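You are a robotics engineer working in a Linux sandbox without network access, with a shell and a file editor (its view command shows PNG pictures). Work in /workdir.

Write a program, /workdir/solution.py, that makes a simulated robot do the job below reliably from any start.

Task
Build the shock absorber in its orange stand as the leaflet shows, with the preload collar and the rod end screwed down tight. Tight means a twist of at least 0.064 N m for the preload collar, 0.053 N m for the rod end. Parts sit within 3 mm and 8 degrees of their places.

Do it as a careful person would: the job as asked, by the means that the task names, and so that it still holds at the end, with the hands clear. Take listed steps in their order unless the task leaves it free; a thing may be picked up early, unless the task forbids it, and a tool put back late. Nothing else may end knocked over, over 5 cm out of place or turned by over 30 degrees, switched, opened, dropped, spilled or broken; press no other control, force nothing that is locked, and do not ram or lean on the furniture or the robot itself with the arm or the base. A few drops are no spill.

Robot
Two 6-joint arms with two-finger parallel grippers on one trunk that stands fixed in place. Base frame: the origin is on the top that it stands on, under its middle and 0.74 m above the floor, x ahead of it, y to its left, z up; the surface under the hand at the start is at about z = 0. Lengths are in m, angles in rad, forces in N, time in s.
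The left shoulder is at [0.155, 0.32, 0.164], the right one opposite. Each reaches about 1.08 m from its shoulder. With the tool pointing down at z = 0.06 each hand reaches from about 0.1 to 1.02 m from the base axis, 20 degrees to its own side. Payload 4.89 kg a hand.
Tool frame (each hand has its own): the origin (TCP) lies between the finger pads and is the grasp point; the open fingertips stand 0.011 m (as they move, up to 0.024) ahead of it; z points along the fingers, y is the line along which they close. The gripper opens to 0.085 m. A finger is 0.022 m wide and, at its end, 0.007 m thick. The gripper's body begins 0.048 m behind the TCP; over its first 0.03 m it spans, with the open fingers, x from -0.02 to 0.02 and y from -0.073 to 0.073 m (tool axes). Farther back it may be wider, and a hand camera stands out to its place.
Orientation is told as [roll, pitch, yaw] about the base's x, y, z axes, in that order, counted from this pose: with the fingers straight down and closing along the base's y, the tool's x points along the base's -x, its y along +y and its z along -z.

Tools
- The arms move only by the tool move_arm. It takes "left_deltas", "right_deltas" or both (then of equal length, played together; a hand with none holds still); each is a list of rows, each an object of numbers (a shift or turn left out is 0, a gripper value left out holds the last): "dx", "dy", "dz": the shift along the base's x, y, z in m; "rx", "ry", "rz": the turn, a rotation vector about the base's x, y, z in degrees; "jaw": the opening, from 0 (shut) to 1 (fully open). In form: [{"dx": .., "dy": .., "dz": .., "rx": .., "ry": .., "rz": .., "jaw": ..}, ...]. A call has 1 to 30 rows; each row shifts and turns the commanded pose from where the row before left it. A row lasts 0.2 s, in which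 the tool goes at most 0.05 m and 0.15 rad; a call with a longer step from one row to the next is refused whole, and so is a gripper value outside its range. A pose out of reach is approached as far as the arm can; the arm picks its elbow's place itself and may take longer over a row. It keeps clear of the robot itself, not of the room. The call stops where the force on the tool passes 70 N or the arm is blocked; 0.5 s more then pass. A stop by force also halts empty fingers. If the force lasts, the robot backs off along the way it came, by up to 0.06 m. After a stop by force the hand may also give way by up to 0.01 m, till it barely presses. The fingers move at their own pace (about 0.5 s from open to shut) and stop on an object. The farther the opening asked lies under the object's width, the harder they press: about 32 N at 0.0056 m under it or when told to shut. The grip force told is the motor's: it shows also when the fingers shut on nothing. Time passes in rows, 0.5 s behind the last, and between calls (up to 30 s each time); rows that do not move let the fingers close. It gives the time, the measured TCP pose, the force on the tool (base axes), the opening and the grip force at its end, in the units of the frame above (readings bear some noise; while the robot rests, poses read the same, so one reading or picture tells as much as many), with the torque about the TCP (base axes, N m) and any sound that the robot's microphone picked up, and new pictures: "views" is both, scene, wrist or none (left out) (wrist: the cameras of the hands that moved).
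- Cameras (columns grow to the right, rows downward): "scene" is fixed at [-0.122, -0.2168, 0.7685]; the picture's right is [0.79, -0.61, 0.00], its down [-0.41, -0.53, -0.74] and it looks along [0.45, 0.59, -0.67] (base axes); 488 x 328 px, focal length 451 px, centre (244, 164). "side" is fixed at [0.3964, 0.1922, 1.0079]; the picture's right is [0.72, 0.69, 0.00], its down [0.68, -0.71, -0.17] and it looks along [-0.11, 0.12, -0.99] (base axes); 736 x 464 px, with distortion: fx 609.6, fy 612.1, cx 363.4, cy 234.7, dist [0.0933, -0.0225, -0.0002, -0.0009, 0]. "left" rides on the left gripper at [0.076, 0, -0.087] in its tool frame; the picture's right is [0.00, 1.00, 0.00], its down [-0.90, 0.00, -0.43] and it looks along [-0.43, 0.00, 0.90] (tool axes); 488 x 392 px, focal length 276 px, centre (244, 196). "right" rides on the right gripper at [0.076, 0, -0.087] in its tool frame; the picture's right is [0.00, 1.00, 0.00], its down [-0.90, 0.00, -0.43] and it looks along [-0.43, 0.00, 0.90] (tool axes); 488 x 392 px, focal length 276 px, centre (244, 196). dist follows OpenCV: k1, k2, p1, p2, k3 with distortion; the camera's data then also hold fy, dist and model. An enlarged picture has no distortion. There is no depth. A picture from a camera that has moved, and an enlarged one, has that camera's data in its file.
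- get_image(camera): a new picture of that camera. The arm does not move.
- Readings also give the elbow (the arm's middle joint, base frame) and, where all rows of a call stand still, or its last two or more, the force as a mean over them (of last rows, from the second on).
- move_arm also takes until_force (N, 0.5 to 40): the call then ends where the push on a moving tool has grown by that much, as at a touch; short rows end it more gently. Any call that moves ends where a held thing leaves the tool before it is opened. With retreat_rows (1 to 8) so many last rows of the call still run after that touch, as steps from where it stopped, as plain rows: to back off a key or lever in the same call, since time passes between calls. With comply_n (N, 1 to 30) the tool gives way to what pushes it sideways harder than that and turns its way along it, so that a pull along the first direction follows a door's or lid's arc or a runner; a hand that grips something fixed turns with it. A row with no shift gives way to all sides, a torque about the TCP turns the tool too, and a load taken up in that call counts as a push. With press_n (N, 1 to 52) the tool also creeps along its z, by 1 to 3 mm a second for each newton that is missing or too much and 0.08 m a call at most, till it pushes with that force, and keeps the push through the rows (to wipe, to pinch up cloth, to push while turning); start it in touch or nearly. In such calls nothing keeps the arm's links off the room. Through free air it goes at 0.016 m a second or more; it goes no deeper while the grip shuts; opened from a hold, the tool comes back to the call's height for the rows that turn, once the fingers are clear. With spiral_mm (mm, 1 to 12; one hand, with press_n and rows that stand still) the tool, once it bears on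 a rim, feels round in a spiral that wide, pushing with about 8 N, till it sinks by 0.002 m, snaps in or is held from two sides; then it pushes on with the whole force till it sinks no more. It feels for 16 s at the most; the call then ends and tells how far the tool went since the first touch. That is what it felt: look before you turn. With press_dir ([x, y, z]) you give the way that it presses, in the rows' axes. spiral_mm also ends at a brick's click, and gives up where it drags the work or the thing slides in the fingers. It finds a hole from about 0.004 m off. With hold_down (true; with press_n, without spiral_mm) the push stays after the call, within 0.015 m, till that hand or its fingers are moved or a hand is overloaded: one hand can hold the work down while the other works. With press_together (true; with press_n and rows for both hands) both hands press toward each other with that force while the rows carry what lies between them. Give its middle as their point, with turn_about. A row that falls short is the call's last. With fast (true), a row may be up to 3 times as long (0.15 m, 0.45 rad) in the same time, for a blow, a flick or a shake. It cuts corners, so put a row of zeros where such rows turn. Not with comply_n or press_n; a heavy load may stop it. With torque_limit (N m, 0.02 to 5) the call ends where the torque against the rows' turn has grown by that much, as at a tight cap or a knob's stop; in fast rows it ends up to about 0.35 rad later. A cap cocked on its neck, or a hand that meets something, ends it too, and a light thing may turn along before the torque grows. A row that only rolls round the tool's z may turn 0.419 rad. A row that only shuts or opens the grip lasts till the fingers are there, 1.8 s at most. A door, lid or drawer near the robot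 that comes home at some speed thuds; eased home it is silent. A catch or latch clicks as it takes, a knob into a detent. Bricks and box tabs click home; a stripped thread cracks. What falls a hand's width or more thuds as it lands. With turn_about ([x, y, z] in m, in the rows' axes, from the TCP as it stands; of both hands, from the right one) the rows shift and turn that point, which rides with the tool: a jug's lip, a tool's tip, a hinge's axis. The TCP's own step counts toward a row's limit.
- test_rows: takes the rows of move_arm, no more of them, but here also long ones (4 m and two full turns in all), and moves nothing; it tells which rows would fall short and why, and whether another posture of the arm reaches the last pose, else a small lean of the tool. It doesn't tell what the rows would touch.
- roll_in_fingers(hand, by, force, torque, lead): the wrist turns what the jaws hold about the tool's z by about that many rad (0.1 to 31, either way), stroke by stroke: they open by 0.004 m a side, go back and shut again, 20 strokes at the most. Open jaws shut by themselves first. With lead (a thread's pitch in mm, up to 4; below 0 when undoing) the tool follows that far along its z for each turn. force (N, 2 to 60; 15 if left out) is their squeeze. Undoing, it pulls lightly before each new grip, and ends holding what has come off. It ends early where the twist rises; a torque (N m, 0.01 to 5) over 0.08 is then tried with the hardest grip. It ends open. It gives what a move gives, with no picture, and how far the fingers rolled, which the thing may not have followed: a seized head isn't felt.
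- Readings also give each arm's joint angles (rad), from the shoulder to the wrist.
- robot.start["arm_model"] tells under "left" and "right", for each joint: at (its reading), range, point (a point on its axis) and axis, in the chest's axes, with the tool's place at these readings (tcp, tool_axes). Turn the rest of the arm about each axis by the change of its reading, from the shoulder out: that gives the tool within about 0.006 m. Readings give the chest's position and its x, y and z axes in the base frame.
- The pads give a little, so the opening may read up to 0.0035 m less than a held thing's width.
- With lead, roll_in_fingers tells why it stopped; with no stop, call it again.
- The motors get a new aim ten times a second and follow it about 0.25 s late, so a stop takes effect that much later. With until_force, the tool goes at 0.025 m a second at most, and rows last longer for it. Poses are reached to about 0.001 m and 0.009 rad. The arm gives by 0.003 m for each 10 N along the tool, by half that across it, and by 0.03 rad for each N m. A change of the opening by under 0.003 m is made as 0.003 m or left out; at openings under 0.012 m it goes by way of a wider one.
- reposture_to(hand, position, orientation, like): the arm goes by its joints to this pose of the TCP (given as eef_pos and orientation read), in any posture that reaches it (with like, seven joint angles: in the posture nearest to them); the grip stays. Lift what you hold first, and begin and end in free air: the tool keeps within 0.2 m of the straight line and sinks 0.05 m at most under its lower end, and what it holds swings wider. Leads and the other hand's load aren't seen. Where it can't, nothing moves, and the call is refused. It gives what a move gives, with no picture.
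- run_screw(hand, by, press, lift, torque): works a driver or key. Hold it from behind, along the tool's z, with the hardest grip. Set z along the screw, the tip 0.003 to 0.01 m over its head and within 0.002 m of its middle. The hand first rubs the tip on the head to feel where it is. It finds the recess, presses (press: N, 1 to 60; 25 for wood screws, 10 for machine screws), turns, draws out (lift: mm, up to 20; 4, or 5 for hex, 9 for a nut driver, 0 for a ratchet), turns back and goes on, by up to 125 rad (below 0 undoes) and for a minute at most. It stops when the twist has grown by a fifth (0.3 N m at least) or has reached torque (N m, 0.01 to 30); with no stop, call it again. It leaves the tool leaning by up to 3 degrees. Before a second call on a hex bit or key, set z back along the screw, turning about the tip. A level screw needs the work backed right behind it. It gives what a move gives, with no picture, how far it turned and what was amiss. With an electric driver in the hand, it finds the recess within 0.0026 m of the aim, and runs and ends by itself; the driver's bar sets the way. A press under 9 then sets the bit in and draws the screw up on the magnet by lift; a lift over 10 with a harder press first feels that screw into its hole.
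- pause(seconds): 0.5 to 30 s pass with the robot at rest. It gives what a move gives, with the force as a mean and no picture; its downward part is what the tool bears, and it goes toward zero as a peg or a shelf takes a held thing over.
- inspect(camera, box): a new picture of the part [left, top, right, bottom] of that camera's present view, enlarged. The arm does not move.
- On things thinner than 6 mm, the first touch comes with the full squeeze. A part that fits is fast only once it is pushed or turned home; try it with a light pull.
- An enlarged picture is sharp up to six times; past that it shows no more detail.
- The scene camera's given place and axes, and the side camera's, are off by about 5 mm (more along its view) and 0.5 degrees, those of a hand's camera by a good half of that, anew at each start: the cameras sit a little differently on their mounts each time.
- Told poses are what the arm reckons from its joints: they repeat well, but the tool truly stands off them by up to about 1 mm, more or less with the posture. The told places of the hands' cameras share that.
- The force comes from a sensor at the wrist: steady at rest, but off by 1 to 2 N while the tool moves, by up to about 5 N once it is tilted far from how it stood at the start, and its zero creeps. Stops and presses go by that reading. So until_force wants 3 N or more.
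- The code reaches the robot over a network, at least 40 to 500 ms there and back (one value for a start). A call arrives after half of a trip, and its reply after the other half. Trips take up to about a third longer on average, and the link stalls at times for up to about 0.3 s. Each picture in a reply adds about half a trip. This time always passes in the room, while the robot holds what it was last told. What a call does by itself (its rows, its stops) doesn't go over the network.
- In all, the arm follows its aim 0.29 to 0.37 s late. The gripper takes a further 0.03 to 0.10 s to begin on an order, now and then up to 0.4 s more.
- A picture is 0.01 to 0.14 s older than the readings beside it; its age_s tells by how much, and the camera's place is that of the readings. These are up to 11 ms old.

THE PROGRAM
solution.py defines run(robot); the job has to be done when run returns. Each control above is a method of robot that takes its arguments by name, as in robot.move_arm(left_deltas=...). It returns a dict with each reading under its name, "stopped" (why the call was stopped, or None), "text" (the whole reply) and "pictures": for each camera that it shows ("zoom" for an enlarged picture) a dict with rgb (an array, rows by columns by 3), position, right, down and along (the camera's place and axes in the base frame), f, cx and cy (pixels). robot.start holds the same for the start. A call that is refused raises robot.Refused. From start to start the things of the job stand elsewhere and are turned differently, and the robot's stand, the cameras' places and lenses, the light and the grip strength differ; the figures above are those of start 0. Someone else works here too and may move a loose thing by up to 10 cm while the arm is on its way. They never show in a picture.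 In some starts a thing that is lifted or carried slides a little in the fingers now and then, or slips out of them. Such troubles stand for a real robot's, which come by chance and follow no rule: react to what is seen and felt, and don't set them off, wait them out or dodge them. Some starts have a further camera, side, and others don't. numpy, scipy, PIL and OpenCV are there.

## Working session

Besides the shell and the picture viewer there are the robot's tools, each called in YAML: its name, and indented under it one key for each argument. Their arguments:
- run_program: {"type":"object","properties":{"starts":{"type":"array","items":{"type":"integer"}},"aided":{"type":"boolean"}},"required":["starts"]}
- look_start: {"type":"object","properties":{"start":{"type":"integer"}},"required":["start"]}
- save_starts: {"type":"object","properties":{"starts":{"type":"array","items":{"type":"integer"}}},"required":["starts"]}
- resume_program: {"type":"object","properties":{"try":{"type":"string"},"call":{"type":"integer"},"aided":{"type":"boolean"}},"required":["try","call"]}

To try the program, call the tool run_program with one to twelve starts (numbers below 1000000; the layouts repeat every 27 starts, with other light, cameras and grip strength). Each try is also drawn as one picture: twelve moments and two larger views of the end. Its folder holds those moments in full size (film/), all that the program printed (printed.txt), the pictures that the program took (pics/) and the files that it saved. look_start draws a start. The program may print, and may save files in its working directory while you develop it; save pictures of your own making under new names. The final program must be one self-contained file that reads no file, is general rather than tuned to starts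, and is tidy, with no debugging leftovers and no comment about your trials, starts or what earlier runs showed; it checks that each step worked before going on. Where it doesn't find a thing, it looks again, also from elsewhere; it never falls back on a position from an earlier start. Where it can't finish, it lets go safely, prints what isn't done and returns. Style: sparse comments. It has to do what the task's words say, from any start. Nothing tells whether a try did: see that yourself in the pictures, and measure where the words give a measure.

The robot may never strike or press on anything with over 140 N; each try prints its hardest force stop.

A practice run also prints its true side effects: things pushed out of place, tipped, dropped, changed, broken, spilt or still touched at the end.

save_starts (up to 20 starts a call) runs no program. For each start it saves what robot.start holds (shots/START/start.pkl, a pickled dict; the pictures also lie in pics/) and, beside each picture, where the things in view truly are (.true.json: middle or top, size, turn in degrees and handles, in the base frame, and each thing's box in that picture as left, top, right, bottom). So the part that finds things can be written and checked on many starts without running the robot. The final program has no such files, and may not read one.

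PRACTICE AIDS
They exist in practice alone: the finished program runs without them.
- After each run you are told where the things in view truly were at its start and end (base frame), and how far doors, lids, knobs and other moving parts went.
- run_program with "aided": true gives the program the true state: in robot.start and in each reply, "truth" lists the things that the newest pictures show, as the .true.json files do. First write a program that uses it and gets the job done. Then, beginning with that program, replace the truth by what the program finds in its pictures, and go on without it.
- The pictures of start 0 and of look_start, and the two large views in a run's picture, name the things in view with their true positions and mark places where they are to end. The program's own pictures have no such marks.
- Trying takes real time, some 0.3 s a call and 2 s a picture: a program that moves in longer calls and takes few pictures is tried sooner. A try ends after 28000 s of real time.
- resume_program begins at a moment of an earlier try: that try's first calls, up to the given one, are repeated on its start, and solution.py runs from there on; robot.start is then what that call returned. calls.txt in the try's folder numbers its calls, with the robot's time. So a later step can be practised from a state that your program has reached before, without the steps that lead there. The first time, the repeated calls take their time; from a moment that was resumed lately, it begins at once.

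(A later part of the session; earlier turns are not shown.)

```bash
cd /workdir; cat dev/arm.py; cat dev/hook.py
```

```text
# ---------------------------------------------------------------- arms

CAMERA_AT = np.array([0.076, 0.0, -0.087])


class Dropped(Trouble):
    """The hand does not hold the part."""


class Arm:
    """One arm: its latest readings, its moves and its camera."""

    def __init__(self, robot, side):
        self.robot, self.side = robot, side
        self.view, self.lens = robot.start['pictures'][side], np.zeros(6)
        self.take(robot.start)
        self.aim_p, self.aim_R, self.jaw, self.held = self.p, self.R, self.width, None
        self.mount = self.R.T @ np.column_stack([self.view[k] for k in ('right', 'down', 'along')])

    def take(self, reply):
        def read(name):
            return np.array(reply[f'{self.side}_{name}'])
        self.p, self.q = read('eef_pos'), read('joint angles')[JOINTS]
        self.R = Rotation.from_euler('xyz', read('orientation')).as_matrix() @ TOOL_DOWN
        self.force, self.moment = read('contact_force'), read('moment')
        self.width, self.squeeze = float(read('grip_width')), float(read('grasp_force'))

    def play(self, poses, jaw=None, **options):
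        """Moves through the poses. True if a touch or a twist that was asked for ended the move."""
        for first in range(0, len(poses), 30):
            rows = []
            for p, R in poses[first:first + 30]:
                shift = np.round(p - self.aim_p, 4)
                spin = np.round(np.degrees(rotvec(R @ self.aim_R.T)), 2)
                rows.append(dict(zip(('dx', 'dy', 'dz', 'rx', 'ry', 'rz'), map(float, np.r_[shift, spin]))))
                self.aim_p, self.aim_R = self.aim_p + shift, turn(rad(spin)) @ self.aim_R
            if jaw is not None:
                self.jaw, rows[0]['jaw'] = jaw, float(np.clip(jaw / MAX_JAW, 0, 1))
            reply = self.robot.move_arm(**{self.side + '_deltas': rows}, **options)
            self.take(reply)
            why = reply['stopped'] or 'out of reach' in reply['text'] and 'out of reach'
            if why:
                self.aim_p, self.aim_R = self.p, self.R
                if 'left the tool' in why:
                    self.held = None
                    raise Dropped('it slipped out of the fingers')
                if options and reply['stopped']:
                    return True
                raise Trouble(f'the {self.side} arm was stopped: {why}')
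        return False

    def rest(self, rows=2):
        self.play([(self.aim_p, self.aim_R)] * rows)

    def grip(self, jaw):
        self.play([(self.aim_p, self.aim_R)], jaw)

    def line(self, p, R=None, step=0.02, still=0, **options):
        R = self.aim_R if R is None else R
        spin = rotvec(R @ self.aim_R.T)
        n = int(max(np.linalg.norm(p - self.aim_p) / step, np.linalg.norm(spin) / 0.12)) + 1
        poses = [(self.aim_p + (p - self.aim_p) * t, turn(spin * t) @ self.aim_R) for t in np.arange(1, n + 1) / n]
        return self.play(poses + poses[-1:] * still, **options)

    def settle(self, p, R):
        """Goes there, then makes up for what the arm fell short."""
        self.line(p, R, still=2)
        self.line(2 * p - self.p, still=1)

    def lower(self, depth, force=4):
        """Goes straight down; True if it touched something on the way."""
        return self.line(self.aim_p - depth * UP, step=0.002, until_force=force)

    def rise_to(self, height, step=0.02):
        self.line(self.aim_p + max(height - self.aim_p[2], 0) * UP, step=step)

    def follow(self, way, last, jaw=None):
        """Runs straight joint moves through the postures, ending at rest in the pose last."""
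        poses = []
        for a, b in zip(way, way[1:]):
            k = links(self.side, np.linspace(a, b, 41))
            shift = np.linalg.norm(np.diff(k['tcp'], axis=0), axis=1).max()
            spin = np.linalg.norm(rotvec(k['R'][1:] @ k['R'][:-1].transpose(0, 2, 1)), axis=1).max()
            k = links(self.side, np.linspace(a, b, int(40 * max(shift / 0.04, spin / 0.125)) + 2)[1:])
            poses += zip(k['tcp'], k['R'])
        self.play(poses + [last] * 2, jaw)

    def look(self, target=None, span=None):
        """The whole view, or one enlarged to show span metres round the target."""
        if target is None:
            return Picture(self.robot.get_image(camera=self.side)['pictures'][self.side], self.R, self.lens)
        axes = dict(zip(('right', 'down', 'along'), (self.R @ self.mount).T))
        whole = Picture({**self.view, **axes, 'position': self.p + self.R @ CAMERA_AT}, self.R, self.lens)
        size = np.array(whole.rgb.shape[1::-1], float)
        half = size / 2 * np.clip(span * whole.scale(target) / size[1], 1 / 6, 1)
        middle = np.clip(whole.project(target), half, size - half)
        box = [float(x) for x in np.r_[middle - half, middle + half]]
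        return Picture(self.robot.inspect(camera=self.side, box=box)['pictures']['zoom'], self.R, self.lens)

    def solids(self, q):
        k = links(self.side, q)
        hand = rod(k['tcp'][0], k['tcp'][0] - 0.2 * k['R'][0][:, 2], 0.09)
        return list(trunk(self.side)) + [rod(a[0], b[0], r) for a, b, r in arm_rods(self.side, k)] + [hand]


import pickle,time,traceback
np.set_printoptions(precision=4, suppress=True, linewidth=200)
class Rec:
    def __init__(s,robot): s.r=robot; s.start=robot.start; s.Refused=robot.Refused; s.truth={}; s.n=0; s.note(robot.start)
    def note(s,r):
        s.t=r.get('t',getattr(s,'t',0)); s.last=r
        for t in r.get('truth') or []:
            n=t['name']
            if n=='leaflet' and abs(t['yaw']+90)<.1 and t['centre'][0] in(0.619,0.569) and t['centre'][1]<-0.3: n='leaflet2'
            s.truth[n]=dict(t,n=s.n)
        for w in ('crack','thud','click'):
            if w in r.get('text',''): log('SOUND',[l for l in r['text'].splitlines() if w in l])
        if r.get('stopped') and 'as was asked' not in r['stopped']: log('STOP',r['stopped'][:150])
        return r
    def __getattr__(s,k):
        def f(**kw):
            s.n+=1; return s.note(getattr(s.r,k)(**kw))
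        return f
DATA=[]; REC=None; LOG=None
def show(a):
    if isinstance(a,Pose):
        s='<%s %s ax %s m %.2f'%(a.shape.name,(a.middle*1000).round(1),a.axis.round(2),a.match)
        if a.shape is STAND: s+=' yaw %.1f'%np.degrees(bearing(a.R[:,0]))
        t=REC.truth.get('shock body' if a.shape in (STAND,CAP,ROD_TIP) else a.shape.name)
        if t: s+=' err %s tilt %s%s'%(((a.middle-t['centre'])*1000).round(1)[:3 if a.shape in PARTS else 2],t['tilt'],'' if t['n']>=REC.n-1 else ' OLD')
        return s+'>'
    return '' if isinstance(a,Picture) else str(a)
def log(tag,*a):
    print('%3d %5.0f'%(REC.n,REC.t),tag,*map(show,a),file=LOG,flush=True)
    for p in a:
        if isinstance(p,Picture):
            DATA.append(dict(tag=tag,n=REC.n,shot=p.shot,R=p.tool,eye=p.eye,axes=p.axes,truth=dict(REC.truth),poses=[(x.shape.name,x.p,x.R,x.match) for x in a if isinstance(x,Pose)]))
def side_look(b,shape):
    if shape is ROD_END: return
    arm=b.worker; at=np.r_[b.rod[:2],shape.seat+shape.height/2]
    if b.go(arm,view_poses(arm.side,at,.22,[55],HEADINGS[::3]),MAX_JAW): log('aside',Pose(shape,np.r_[b.rod[:2],shape.seat]),arm.look(at,.09))
def probe(b,swing,first,last,reached):
    arm=b.worker
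    for lim in (.22,.3,.45):
        swing(reached,first); arm.grip(COLLAR.width-.008); st=swing(first,last,torque_limit=lim)
        reached = last + wrap(bearing(arm.R[:, 0]) - last - 1) + 1
        log('   lim',lim,st,np.degrees(first-reached).round(),arm.moment); arm.grip(.04)
real_run=run
def run(robot):
    global REC,LOG
    LOG=open('log.txt','w'); REC=Rec.__new__(Rec); REC.__init__(robot)
    try: (globals().get('experiment') or real_run)(REC)
    except Exception: traceback.print_exc(); print(traceback.format_exc()[-900:])
    pickle.dump(DATA,open('data.pkl','wb'))
    print('calls',REC.n,'t',REC.t,'cpu %.0f'%time.process_time())
```

```bash
cd /workdir; sed -n 1,330p dev/job.py
```

```text
# ---------------------------------------------------------------- the table

def barrier(x, top):
    """Everything ahead of x, up to a height."""
    return block((x + 1, 0), 0, 1, 3, top)


def bearing(v):
    return np.arctan2(v[1], v[0])


def apart(a, b):
    return np.linalg.norm((a - b)[:2])


class Table:
    """What is known of the table: the stand, the fixed things, and all that lies about."""

    def __init__(self):
        self.stand, self.stack_top = None, 0.092
        self.fixed, self.screens = [barrier(0.3, 0.27), barrier(0.7, 3)], []
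        self.patches, self.spots = [], {shape: [] for shape in PARTS}

    def stand_solids(self):
        if self.stand is None:
            return []
        at, yaw = self.stand.p, bearing(self.stand.R[:, 0])
        return [block(at, yaw, 0.03, 0.042, 0.007), block(at, yaw, 0.02, 0.02, 0.037),
                post(at, 0.015, self.stack_top), post(at, 0.004, 0.137)]

    def update(self, chart):
        """Replaces what was known by what the chart shows."""
        def unseen(things):
            return [t for t in things if not chart.shows(t[1][None])[0]]

        plate = self.stand_solids()[0]
        self.patches = unseen(self.patches)
        for colour in ('red', 'orange', 'yellow', 'green', 'blue'):
            for middle, yaw, length, width in chart.patches(colour):
                if plate(middle) > 0.004 and chart.shows(middle[None])[0]:
                    top = 0.047 if colour == 'blue' else 0.02
                    self.patches.append((block(middle, yaw, length / 2, width / 2, top), middle, top))
        for shape, old in self.spots.items():
            self.spots[shape] = unseen(old) + chart.spots(shape.colour, max(shape.width, shape.height / 1.5) / 2)

    def candidates(self, shape, without=()):
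        """The likeliest places of a part first."""
        def promise(spot):
            return spot[0] / (1 + (apart(spot[1], self.stand.p) / 0.4) ** 6)

        places = []
        for _, at in sorted(self.spots[shape], key=promise, reverse=True):
            if all(apart(at, other) > 0.02 for other in places + list(without)):
                places.append(at)
        return places

    def loose(self, but, low=True):
        """Solids for the loose things, but for the one at a place; with low False, the tall ones alone."""
        things = [(solid, at) for solid, at, top in self.patches if low or top > 0.03]
        for shape, count in ((COUPLER, 1), (SEAT, 2), (ROD_END, 1)):
            if low and shape in self.spots:
                things += [(post(at, 0.016, 0.014), at) for at in self.candidates(shape)[:count]]
        return [solid for solid, at in things if but is None or apart(at, but) > 0.024]


# ---------------------------------------------------------------- the job

TILT = rad(38.6)  # at this tilt the camera stands straight over what the fingers hold
SIGHT = rad(12.8)
HEADINGS = rad(np.arange(-180, 180, 10))
HOVER = 0.075
FAIR_MATCH = 0.42


def view_poses(side, target, distance, leans, headings):
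    """Tool poses that see the target clear of the fingers, leaning from straight down by so many degrees."""
    away = bearing(target - shoulder(side))
    for lean in rad(leans):
        for way in rad([0, 45, -45, 90, -90, 135, -135, 180] if lean else [0]):
            for heading in headings:
                R = turn(lean * level(away + way - np.pi / 2)) @ tool_axes(heading, SIGHT)
                yield target - R @ (CAMERA_AT + distance * np.array([-np.sin(SIGHT), 0, np.cos(SIGHT)])), R


def fingers_at(point, heading, tilt, width):
    """The tool pose that brings the low end of the pads to a point."""
    R, share = tool_axes(heading, tilt), np.clip(tilt / TILT, -1, 1)
    rise = 0.011 * (1 - abs(share)) * abs(np.sin(tilt))
    return point + rise * UP - R @ [-0.011 * share, 0, finger_tip(width)], R


def grasp_pose(part, heading, tilt):
    point = part.p + part.shape.hold * part.axis
    point[2] = max(part.foot() + 0.001, point[2] - 0.008, 0.001)
    return fingers_at(point, heading, tilt, part.shape.width)


def grasp_headings(part):
    if abs(part.axis[2]) > 0.9:
        return HEADINGS
    return bearing(part.axis) + np.array([0, np.pi])


def fitting_tilts(shape):
    """The range of tilts in which the hand can put this part on the stack."""
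    return rad([-62, -38]) if shape is ROD_END else TILT + rad([-10, 10])


class Builder:
    def __init__(self, robot):
        self.arms = {side: Arm(robot, side) for side in SIGN}
        self.table = Table()
        self.worker = self.active = None

    # moving about

    def other(self, arm):
        return self.arms['left' if arm.side == 'right' else 'right']

    def space(self, arm, solids, jaw=None, load=None):
        other = self.other(arm)
        robot = other.solids(Q_PARK if other is self.active else other.q) + MAST
        ball = load and [[*load.middle, np.hypot(load.shape.width, load.shape.height) / 2]]
        return Space(arm.side, arm.jaw if jaw is None else jaw, self.table.fixed + solids, robot, ball)

    def airspace(self, arm, jaw=None):
        """The space above all loose things."""
        return self.space(arm, self.table.stand_solids() + [barrier(-1, 0.047)], max(arm.jaw, jaw or 0), arm.held)

    def park(self, arm):
        way = self.airspace(arm).path(arm.q, Q_PARK, 100)
        if way:
            arm.follow(way, forward(arm.side, Q_PARK))

    def go(self, arm, poses, jaw=None, nearest=True):
        """Takes the hand to one of the poses, the other arm making way; False if none can be reached."""
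        if self.active is not arm:
            self.active = arm
            self.park(self.other(arm))
        space = self.airspace(arm, jaw)
        goals = [(q, pose) for pose in poses for q in [inverse(arm.side, *pose)] if q is not None]
        if nearest:
            goals.sort(key=lambda goal: np.abs((goal[0] - arm.q) * Q_WEIGHT).sum())
        margins = {} if len(goals) > 1 else dict(tips=0, hand=0)
        free = (goal for goal in goals if space.room(goal[0], **margins)[0] > 0)
        for q, pose in islice(free, 4):
            way = space.path(arm.q, q)
            if way:
                arm.follow(way, pose, jaw)
                return True
        return False

    def travel(self, arm, pose, jaw=None):
        if not self.go(arm, [pose], jaw):
            raise Trouble('there is no free way for the arm')

    # looking

    def chart(self, arm, middle):
        other = self.other(arm)
        hiding = other.solids(other.q) + arm.solids(arm.q)[:6] + MAST + self.table.stand_solids()[1:]
        return Chart(arm.look(), arm.jaw, middle, hiding + self.table.screens)

    def find_stand(self):
        for side, y in (('right', 0.1), ('right', -0.2), ('left', 0.3), ('left', 0.0), ('right', 0.3)):
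            arm, middle = self.arms[side], np.array([0.28, y, 0])
            if not self.go(arm, view_poses(side, middle, 0.55, [0, 10], rad([180, 0, 160, -160])), nearest=False):
                continue
            for at, _, length, width in self.chart(arm, middle).patches('orange'):
                if 0.04 < min(length, width) and max(length, width) < 0.11:
                    guesses = [Pose(STAND, at * [1, 1, 0], turn(yaw * UP)) for yaw in rad(np.arange(-90, 90, 10))]
                    stand = match(Edges(arm.look(at, 0.15), STAND.colour), guesses, 0.025)
                    log('stand', stand)
                    if stand.match > 0.3:
                        self.table.stand = stand
                        return
        raise Trouble('the stand was not found')

    def survey(self, ahead, aside):
        """Looks the table over from four places round the stand."""
        arm, at, charts = self.worker, self.table.stand.p, []
        for x, y in ((ahead, -aside), (-0.8 * ahead, -aside), (-0.8 * ahead, aside), (ahead, aside)):
            poses = view_poses(arm.side, at + [x, y, 0], 0.45, [0, 10, 20, 30], rad([180, 0, 160, -160]))
            if self.go(arm, poses, MAX_JAW, nearest=False):
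                charts.append(self.chart(arm, at))
        return charts

    def map_table(self):
        table, at = self.table, self.table.stand.p
        table.fixed = [barrier(at[0] + 0.09, 0.27), barrier(at[0] + 0.39, 3)]
        charts = self.survey(0.11, 0.17)
        edge = np.vstack([chart.paper_edge() for chart in charts] + [at])
        foot = leaflet_foot(edge[(np.abs(edge - at - [0.2, 0, 0]) < [0.15, 0.46, 1]).all(1)])
        log('leaflet', foot)
        if foot:
            sides = [block(at + [1.15, y, 0], 0, 1, 1, 0.27) for y in (-1.45, 1.45)]
            table.fixed = [easel(*foot), table.fixed[1]] + sides
            table.screens = [easel(*(end - [0.005, 0, 0] for end in foot))] + table.fixed[1:]
        for chart in charts:
            chart.hiding += table.screens
            table.update(chart)

    def over_rod(self, heading, height=0.15):
        return fingers_at(np.r_[self.rod[:2], height], heading, TILT, 0.03)

    def plan_swing(self):
        """The widest clockwise run of headings, half a turn at most, in which the hand can work low on the stand."""
        arm, space = self.worker, self.space(self.worker, self.table.loose(None, low=False), 0.04)
        free = [space.room_along([self.over_rod(h + d, z) for d in rad([5, -5]) for z in (0.04, 0.1, 0.2)]) > 0
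                for h in HEADINGS]
        runs = [(np.cumprod(np.roll(free[::-1], i + 1)).sum(), h) for i, h in enumerate(HEADINGS)]
        count, first = max(runs)
        if count < 5:
            raise Trouble('there is no room to work round the stand')
        self.heading = first - rad(5) * (count - 1)
        self.swing = min(rad(10) * (count - 1), np.pi)
        log('swing', arm.side, np.degrees(self.heading), np.degrees(self.swing), count)

    def calibrate(self):
        """Finds the camera's true place, and the body's, from views of the red cap from all round."""
        arm, sightings = self.worker, []
        cap = Pose(CAP, self.rod * [1, 1, 0] + CAP.seat * UP)
        slanted = list(view_poses(arm.side, cap.middle, 0.26, [35], HEADINGS[::4]))
        stops = [[self.over_rod(self.heading + share * self.swing, 0.17)] for share in (0.5, -0.5, 0)]
        stops += [[(p, R) for p, R in slanted if abs(wrap(bearing(p + R @ CAMERA_AT - cap.p) - way)) < 0.9]
                  for way in rad([70, 180, -70])]
        for poses in stops:
            if self.go(arm, poses, MAX_JAW):
                picture = arm.look(cap.middle, 0.06)
                seen = match(Edges(picture, CAP.colour), [cap], 0.018)
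                log('cap', seen, picture)
                if seen.match > FAIR_MATCH:
                    sightings.append((picture, picture.project(seen.middle)))
                    cap = seen if len(sightings) == 1 else cap
        if len(sightings) < 3:
            raise Trouble('the shock body was not seen well')

        def misses(x):
            point, off = cap.middle + x[6:] / 1000, []
            for picture, pixel in sightings:
                picture.correct(x[:6] / 1000)
                off += list((picture.project(point) - pixel) / picture.scale(point) / 0.0004)
            return np.r_[off, x / [2.5, 2.5, 2.5, 4, 4, 4, 20, 20, 0.4]]

        x = optimize.least_squares(misses, np.zeros(9), loss='soft_l1').x / 1000
        log('lens', x * 1000, misses(x * 1000)[:-9] * 0.4)
        arm.lens, self.rod = x[:6], np.r_[cap.p[:2] + x[6:8], ROD_TIP.seat]
        self.travel(arm, self.over_rod(self.heading))
        guess = Pose(STAND, self.rod * [1, 1, 0], self.table.stand.R)
        self.table.stand = match(Edges(arm.look(guess.p, 0.11), STAND.colour), [guess], 0.003)
        log('stand', self.table.stand)
        self.find_tip(arm.look(self.rod, 0.03))

    def find_tip(self, picture):
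        tip = match(Edges(picture, ROD_TIP.colour), [Pose(ROD_TIP, self.rod)], 0.003)
        log('tip', tip, picture)
        if tip.match > FAIR_MATCH:
            self.rod = tip.p

    def peer(self, shape, at):
        """Looks at a place from aside; gives the part and the picture's edges, or None."""
        table, round_it = self.table, at + rings((18, 0))[::6]
        for arm in (self.worker, self.other(self.worker)):
            poses = [(p, R) for p, R in view_poses(arm.side, at, 0.26, [35], HEADINGS[::3])]
            clear = [(p, R) for p, R in poses
                     if in_sight(p + R @ CAMERA_AT, round_it + 0.008 * UP, table.stand_solids()[1:] + table.screens).all()]
            if self.go(arm, clear, MAX_JAW) or self.go(arm, poses, MAX_JAW):
                table.update(self.chart(arm, table.stand.p))
                edges = Edges(arm.look(at, 0.09), shape.colour)
                part = identify(edges, shape, at)
                log('peer', part, edges.picture)
                return (part, edges) if part.match > FAIR_MATCH else None
        return None

    def find(self, shape):
        for ahead, aside in ((0, 0), (0.11, 0.17), (0.06, 0.08), (0.16, 0.33)):
            for chart in self.survey(ahead, aside) if ahead else ():
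                self.table.update(chart)
            tried = []
            for _ in range(4):
                for at in self.table.candidates(shape, tried)[:1]:
                    found = self.peer(shape, at)
                    if found:
                        return found
                    tried.append(at)
        raise Lost(f'the {shape.name} was not found')

    # handling

    def opening(self, arm, shape):
        return shape.width + (0.01 if arm is self.worker else 0.016)

    def grasps(self, arm, part, tilts, low=True):
        """The free grasps, as (heading, tilt, posture)."""
        solids = self.table.stand_solids() + self.table.loose(part.middle, low)
        space = self.space(arm, solids, self.opening(arm, part.shape))
        for tilt in tilts:
            for heading in grasp_headings(part):
                p, R = grasp_pose(part, heading, tilt)
                poses = [(p + z * UP, R) for z in (0, 0.012, 0.03, 0.05, HOVER)]
                room = space.room_along(poses, tips=0.002, hand=0.005, floor=-0.01)
                if room > 0:
                    yield heading, tilt, room, inverse(arm.side, p, R)

    def fitting_grasp(self, part, low=True):
        """The best grasp from which the worker can put the part straight on the stack, or None."""
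        arm, (least, most) = self.worker, fitting_tilts(part.shape)
        for tilt in rad([53, 50, 56, 45, 40, 35]) if part.shape is ROD_END else [TILT] * int(part.axis[2] > 0.95):
            found = [g for g in self.grasps(arm, part, [tilt], low) if least < tilt + part.lean(g[0]) < most]
            if found:
                heading = min(found, key=lambda g: np.abs((g[3] - arm.q) * Q_WEIGHT).sum() - 400 * min(g[2], 0.004))[0]
                return arm, heading, tilt, None
        return None

    def shifting_grasp(self, part, low=True):
        """A grasp by either arm for moving the part into the open, with the tilt that sets it down most nearly upright."""
        options = []
        for arm in (self.worker, self.other(self.worker)):
            for heading, tilt, room, _ in self.grasps(arm, part, rad([56, 50, 44, 25, 0, -25, -36, -44]), low):
                lean = 0 if part.shape is ROD_END or part.axis[2] > 0.8 else part.lean(heading)
                if part.axis[2] < -0.8:
                    lean = -np.sign(tilt) * (np.pi - np.sign(tilt) * wrap(part.lean(heading) - np.pi))
                end = np.clip(tilt + lean, rad(-52), rad(56))
                left = abs(tilt + lean - end)
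                if abs(end - tilt) < rad(75):
                    end, left = tilt, abs(lean)
                cost = left + 0.05 * (abs(tilt - 0.3) + abs(end)) + 0.2 * (arm is not self.worker) - 20 * min(room, 0.004)
                options.append((cost, arm, heading, tilt, end))
```

```bash
cd /workdir; sed -n 330,640p dev/job.py
```

```text
                options.append((cost, arm, heading, tilt, end))
            if options and min(o[0] for o in options) < 0.2:
                break
        return min(options, key=lambda option: option[0])[1:] if options else None

    def pick(self, arm, part, side_view, heading, tilt):
        shape = part.shape
        p, R = grasp_pose(part, heading, tilt)
        self.travel(arm, (p + HOVER * UP, R), self.opening(arm, shape))
        edges = Edges(arm.look(part.middle, 0.03 + shape.height), shape.colour)
        seen = match(edges, [part], 0.01)
        log('hover', seen, edges.picture)
        if seen.match < FAIR_MATCH - 0.07:
            raise Trouble('it is no longer where it was seen')
        both = refine(seen, [edges, side_view], FREE)
        log('both', both)
        if abs(seen.axis[2]) < 0.9:
            heading += wrap(bearing(seen.axis) - bearing(part.axis))
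        p, R = grasp_pose(seen, heading, tilt)
        arm.line(p + HOVER * UP, R)
        self.take(arm, seen, p, R)
        arm.line(arm.aim_p + HOVER * UP)
        self.check_hold(arm)

    def take(self, arm, part, p, R):
        """Comes down round the part and shuts the fingers on it."""
        clear = np.ptp(part.place(part.shape.points)[:, 2]) + 0.004
        arm.settle(p + clear * UP, R)
        if arm.lower(clear):
            if arm.p[2] > p[2] + 0.003:
                raise Trouble('the fingers came down on something')
            arm.line(arm.p + 0.0005 * UP)
        held = part.in_tool(arm.p, arm.R)
        arm.held = held.moved(np.array([0, -held.middle[1], 0]))
        arm.grip(part.shape.width - 0.008 if part.shape.width > 0.02 else 0)
        log('grip', arm.width, arm.squeeze, arm.p - p)
        self.check_hold(arm)

    def check_hold(self, arm):
        if not -0.0045 < arm.width - arm.held.shape.width < 0.003:
            arm.held = None
            raise Dropped('the fingers do not hold it')

    def release(self, arm):
        shape, arm.held = arm.held.shape, None
        arm.grip(self.opening(arm, shape))

    def set_down(self, arm, tilt):
        """Puts the held part on an open place from which the worker can go on with it."""
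        table, shape, balls = self.table, arm.held.shape, hand_balls(arm.width)
        solids = table.stand_solids() + table.loose(arm.p)
        space = self.space(arm, solids, self.opening(arm, shape))
        places = [table.stand.p + r * level(a) for r in (0.11, 0.15, 0.19) for a in HEADINGS[::2]]
        places = [at for at in places if min(s(at) for s in solids + space.solids + space.robot_solids) > 0.05]
        margins = np.where(np.arange(len(balls)) < FINGERTIP_BALLS, 0.001, 0.006)
        for at in sorted(places, key=lambda at: apart(at, arm.p)):
            for heading in sorted(HEADINGS[::2], key=lambda h: level(h + np.pi / 2) @ arm.R[:, 1]):
                R = tool_axes(heading, tilt)
                part = arm.held.on_tool(np.zeros(3), R)
                p = at - part.middle
                p[2] = -min(part.foot(), (balls[:, :3] @ R[2] - balls[:, 3] - margins).min())
                if space.room_along([(p + z * UP, R) for z in (0, 0.03, HOVER)], hand=0.005, floor=-0.01) <= 0:
                    continue
                rest = resting(shape, at, UP if part.axis[2] > 0.7 else part.axis)
                if not (self.fitting_grasp(rest) if shape is ROD_END or rest.axis[2] > 0.7 else True):
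                    continue
                if self.go(arm, [(p + HOVER * UP, R)]):
                    log('set down', at, np.degrees([heading, tilt]), part.axis, p[2] + part.foot())
                    arm.line(p + 0.012 * UP)
                    arm.lower(0.012)
                    self.release(arm)
                    arm.line(arm.aim_p + HOVER * UP, step=0.01)
                    table.spots[shape] = [(1.0, at)]
                    return
        raise Trouble('there is no open place to set it down')

    def fetch(self, shape):
        """Picks the part up for the stack, or else moves or turns it to make that possible; True if it is held."""
        part, side_view = self.find(shape)
        for low in (True, False):
            grasp = self.fitting_grasp(part, low) or self.shifting_grasp(part, low)
            if grasp:
                arm, heading, tilt, end = grasp
                log('grasp', arm.side, low, np.degrees([heading, tilt]), end and np.degrees(end))
                self.pick(arm, part, side_view, heading, tilt)
                if end is not None:
                    self.set_down(arm, end)
                return end is None
        raise Trouble('the fingers cannot get round it')

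    # on the stack

    def measure_held(self, arm):
        """Sees where the part now sits in the fingers."""
        self.check_hold(arm)
        part = arm.held.on_tool(arm.p, arm.R)
        edges = Edges(arm.look(part.middle, 0.045), part.shape.colour)
        shifts, spins = np.split(np.kron(np.eye(2), edges.picture.axes.T), 2)
        spins = {BUMP_STOP: spins[:2], ROD_END: spins[2:]}.get(part.shape, spins[:0])
        seen = match(edges, [part], 0.008, np.vstack([shifts, spins]))
        log('held', seen, edges.picture, part)
        if seen.match > FAIR_MATCH - 0.07:
            arm.held = seen.in_tool(arm.p, arm.R)

    def upright_pose(self, point, heading):
        """The tool pose that holds the part upright with its foot at a point."""
        held = self.worker.held
        R = tool_axes(heading, np.arctan2(held.axis[0], -held.axis[2]))
        R = turn(np.cross(R @ held.axis, UP)) @ R
        return point - R @ held.p, R

    def thread(self, heading):
        """Lowers the held part over the rod until it rests on the stack, and lets it go."""
        arm, shape = self.worker, self.worker.held.shape
        self.travel(arm, self.upright_pose(self.rod + 0.03 * UP, heading))
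        if shape is ROD_END:
            nudges, play = [d * level(heading) for d in (0, 0, 0.002, -0.002, 0.004, -0.004)], 0.0017
        else:
            nudges, play = [0 * UP] * 2 + [0.0009 * level(heading + a) for a in rad([0, 180, 90, 270])], 0.007
        for nudge in nudges:
            arm.line(*self.upright_pose(self.rod + 0.012 * UP, heading), still=2)
            self.measure_held(arm)
            arm.settle(*self.upright_pose(self.rod + nudge + 0.008 * UP, heading))
            touched = arm.lower(self.rod[2] + 0.008 - shape.seat + (0.003 if shape is ROD_END else 0.008))
            foot = arm.held.on_tool(arm.p, arm.R).p
            log('lowered', touched, foot - self.rod * [1, 1, 0], shape.seat, arm.force)
            slides_home = shape in (BUMP_STOP, SEAT) and foot[2] < self.rod[2] - 0.007
            if touched and (foot[2] < shape.seat + play or slides_home):
                self.release(arm)
                if shape is ROD_END:
                    arm.line(arm.aim_p - 0.05 * arm.aim_R[:, 2])
                arm.rise_to(0.165)
                return
            arm.line(arm.aim_p + (self.rod[2] + 0.012 - foot[2]) * UP, step=0.006)
        raise Trouble('it would not go over the rod')

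    def on_stack(self, shape):
        """The part's pose on the rod, or None if it is not there."""
        arm = self.worker
        if shape is ROD_END:
            foot = np.r_[self.rod[:2], shape.seat - 0.0007 * self.turns]
            poses = view_poses(arm.side, foot + 0.013 * UP, 0.2, [60], HEADINGS[::3])
            if not self.go(arm, [(p, R) for p, R in poses if abs((p + R @ CAMERA_AT - foot) @ level(self.bore)) > 0.1], MAX_JAW):
                raise Trouble('the top of the rod cannot be seen')
            picture = arm.look(foot + 0.013 * UP, 0.05)
            guesses = [Pose(shape, foot, turn((self.bore + np.pi / 2 + a) * UP)) for a in rad(np.arange(-90, 90, 15))]
            seen = match(Edges(picture, shape.colour), guesses, 0.004, np.vstack([[np.r_[picture.axes[:, 0] * [1, 1, 0], 0, 0, 0]], FREE[[2, 5]]]))
        else:
            self.travel(arm, self.over_rod(self.heading, 0.16), 0.05)
            picture = arm.look(self.rod, 0.04)
            guesses = [Pose(shape, np.r_[self.rod[:2], z]) for z in np.arange(shape.seat - 0.004, 0.137, 0.004)]
            seen = match(Edges(picture, shape.colour), guesses, 0.003, ANYWHERE)
            self.find_tip(picture)
        log('stack', seen, picture)
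        log('side', side_look(self, shape))
        return seen if seen.match > FAIR_MATCH else None

    def tighten_collar(self):
        """Screws the collar down in swings of the tilted hand until the twist rises and stays."""
        arm, first, last = self.worker, self.heading + self.swing / 2, self.heading - self.swing / 2

        def pose(heading):
            return self.over_rod(heading, COLLAR.seat + 0.001 - 0.001 * min(self.turns, 4))

        def swing(start, stop, **options):
            return arm.play([pose(h) for h in np.linspace(start, stop, int(abs(stop - start) / 0.13) + 2)[1:]], **options)

        self.travel(arm, self.over_rod(first), 0.04)
        arm.line(*pose(first), step=0.01, until_force=8)
        stops = 0
        for _ in range(int(6 * 2 * np.pi / self.swing)):
            arm.grip(COLLAR.width - 0.008)
            if abs(arm.width - COLLAR.width) > 0.003:
                raise Trouble('the fingers did not close on the collar')
            stopped = swing(first, last, torque_limit=0.15)
            reached = last + wrap(bearing(arm.R[:, 0]) - last - 1) + 1
            self.turns += (first - reached) / 2 / np.pi
            log('collar', round(self.turns, 2), stopped, arm.moment, arm.force, arm.squeeze)
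            arm.grip(0.04)
            stops = stops + 1 if stopped else 0
            if stops >= 2 and self.turns > 3.5:
                log('probe', probe(self, swing, first, last, reached))
                arm.rise_to(0.165)
                return
            swing(reached, first)
        raise Trouble('the collar did not come tight')

    def rod_end_heading(self):
        """A heading for setting the rod end down, such that its eye comes parallel as it comes tight."""
        arm = self.worker
        space = self.space(arm, [], load=arm.held)
        for turns in sorted(np.arange(0.25, 0.6, 0.02), key=lambda t: abs(t - 0.42)):
            for half in (0, np.pi):
                heading = self.eye_heading + 2 * np.pi * turns + half
                p, R = self.upright_pose(self.rod, heading)
                if space.room_along([(p + z * UP, R) for z in (-0.005, 0.04)] + [(p - 0.05 * R[:, 2], R)]) > 0:
                    log('rod end heading', turns, np.degrees(heading))
                    return heading
        raise Trouble('there is no room to set the rod end on the rod')

    def tighten_rod_end(self):
        """Turns the rod end by the flats of its eye, stopping only where the eye is parallel to the lower one."""
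        arm = self.worker

        def pose(heading, lift=0.0):
            return fingers_at(np.r_[self.rod[:2], 0.15 + lift - 0.0007 * min(self.turns, 6.5)], heading, 0, 0.007)

        def swing(start, stop, step):
            arm.play([pose(h) for h in np.linspace(start, stop, int(abs(stop - start) / step) + 2)[1:]])

        space = self.space(arm, [], 0.022)
        ends = self.eye_heading + rad([90, -90])
        end = max(ends, key=lambda e: space.room_along([pose(e + a) for a in np.linspace(0, np.pi, 13)]))
        start = end + (self.bore + np.pi / 2 - end) % np.pi
        self.travel(arm, pose(start, 0.04), 0.022)
        arm.settle(*pose(start, 0.014))
        if arm.lower(0.014):
            raise Trouble('the fingers came down on the rod end')
        while self.turns < 7.2:
            arm.grip(0)
            if not 0.004 < arm.width < 0.009:
                raise Trouble('the fingers did not close on the eye')
            self.turns += (start - end) / 2 / np.pi
            swing(start, end, 0.3 if self.turns < 5.9 else 0.12)
            twist, width = arm.moment[2], arm.width
            arm.grip(0.022)
            twist, self.bore = twist - arm.moment[2], self.eye_heading
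            log('rod end', round(self.turns, 2), round(twist, 3), width)
            if twist > 0.08 and self.turns > 5:
                arm.line(*pose(end, 0.05))
                return
            start = end + np.pi
            swing(end, start, 0.4)
        raise Trouble('the rod end did not come tight')

    def recover(self):
        """Gets the hand clear; what it still holds goes back on the table."""
        arm = self.active
        if not arm.held:
            arm.grip(max(arm.jaw, min(arm.width + 0.012, MAX_JAW)))
        arm.rise_to(0.2 if apart(arm.p, self.rod) < 0.05 else 0.1, 0.01)
        if arm.held:
            tilt = np.arctan2(arm.R[2, 0], -arm.R[2, 2])
            self.set_down(arm, rad(53) if arm.held.shape is ROD_END else tilt)

    def fit(self, shape):
        """Puts one part on the stack and, if it has a thread, screws it tight."""
        arm, carried, failed = self.worker, False, False
        self.turns, self.bore = 0.0, self.eye_heading
        for _ in range(14):
            try:
                if failed:
                    failed = False
                    self.recover()
                part = carried and self.on_stack(shape)
                if part and part.p[2] < shape.seat + 0.005:
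                    if shape is COLLAR:
                        self.tighten_collar()
                        self.on_stack(shape)
                    self.table.stack_top = max(self.table.stack_top, shape.seat + shape.height + 0.001)
                    if shape is ROD_END:
                        self.tighten_rod_end()
                        self.on_stack(shape)
                    del self.table.spots[shape]
                    return
                if part and shape is not ROD_END:
                    self.travel(arm, self.over_rod(self.heading, 0.16), self.opening(arm, shape))
                    self.take(arm, part, *grasp_pose(part, self.heading, TILT))
                    arm.rise_to(0.18, 0.006)
                elif not self.fetch(shape):
                    continue
                carried, self.turns = True, 0.0
                if shape is ROD_END:
                    self.bore = self.rod_end_heading()
                self.thread(self.bore if shape is ROD_END else self.heading)
            except Lost:
                raise
            except Trouble as trouble:
                print(f'{shape.name}: {trouble}; trying again')
                log('TROUBLE', trouble)
                failed = True
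        raise Trouble(f'the {shape.name} could not be fitted')

    def build(self):
        self.find_stand()
        stand = self.table.stand
        self.worker = self.arms['left' if stand.p[1] < 0 else 'right']
        self.rod = np.r_[stand.p[:2], ROD_TIP.seat]
        self.map_table()
        self.plan_swing()
        self.calibrate()
        self.eye_heading = bearing(self.table.stand.R[:, 0])
        for shape in PARTS:
            self.fit(shape)
        self.park(self.worker)


def run(robot):
    try:
        Builder(robot).build()
        print('The shock absorber is built.')
    except Trouble as trouble:
        print(f'Not done: {trouble}')
```

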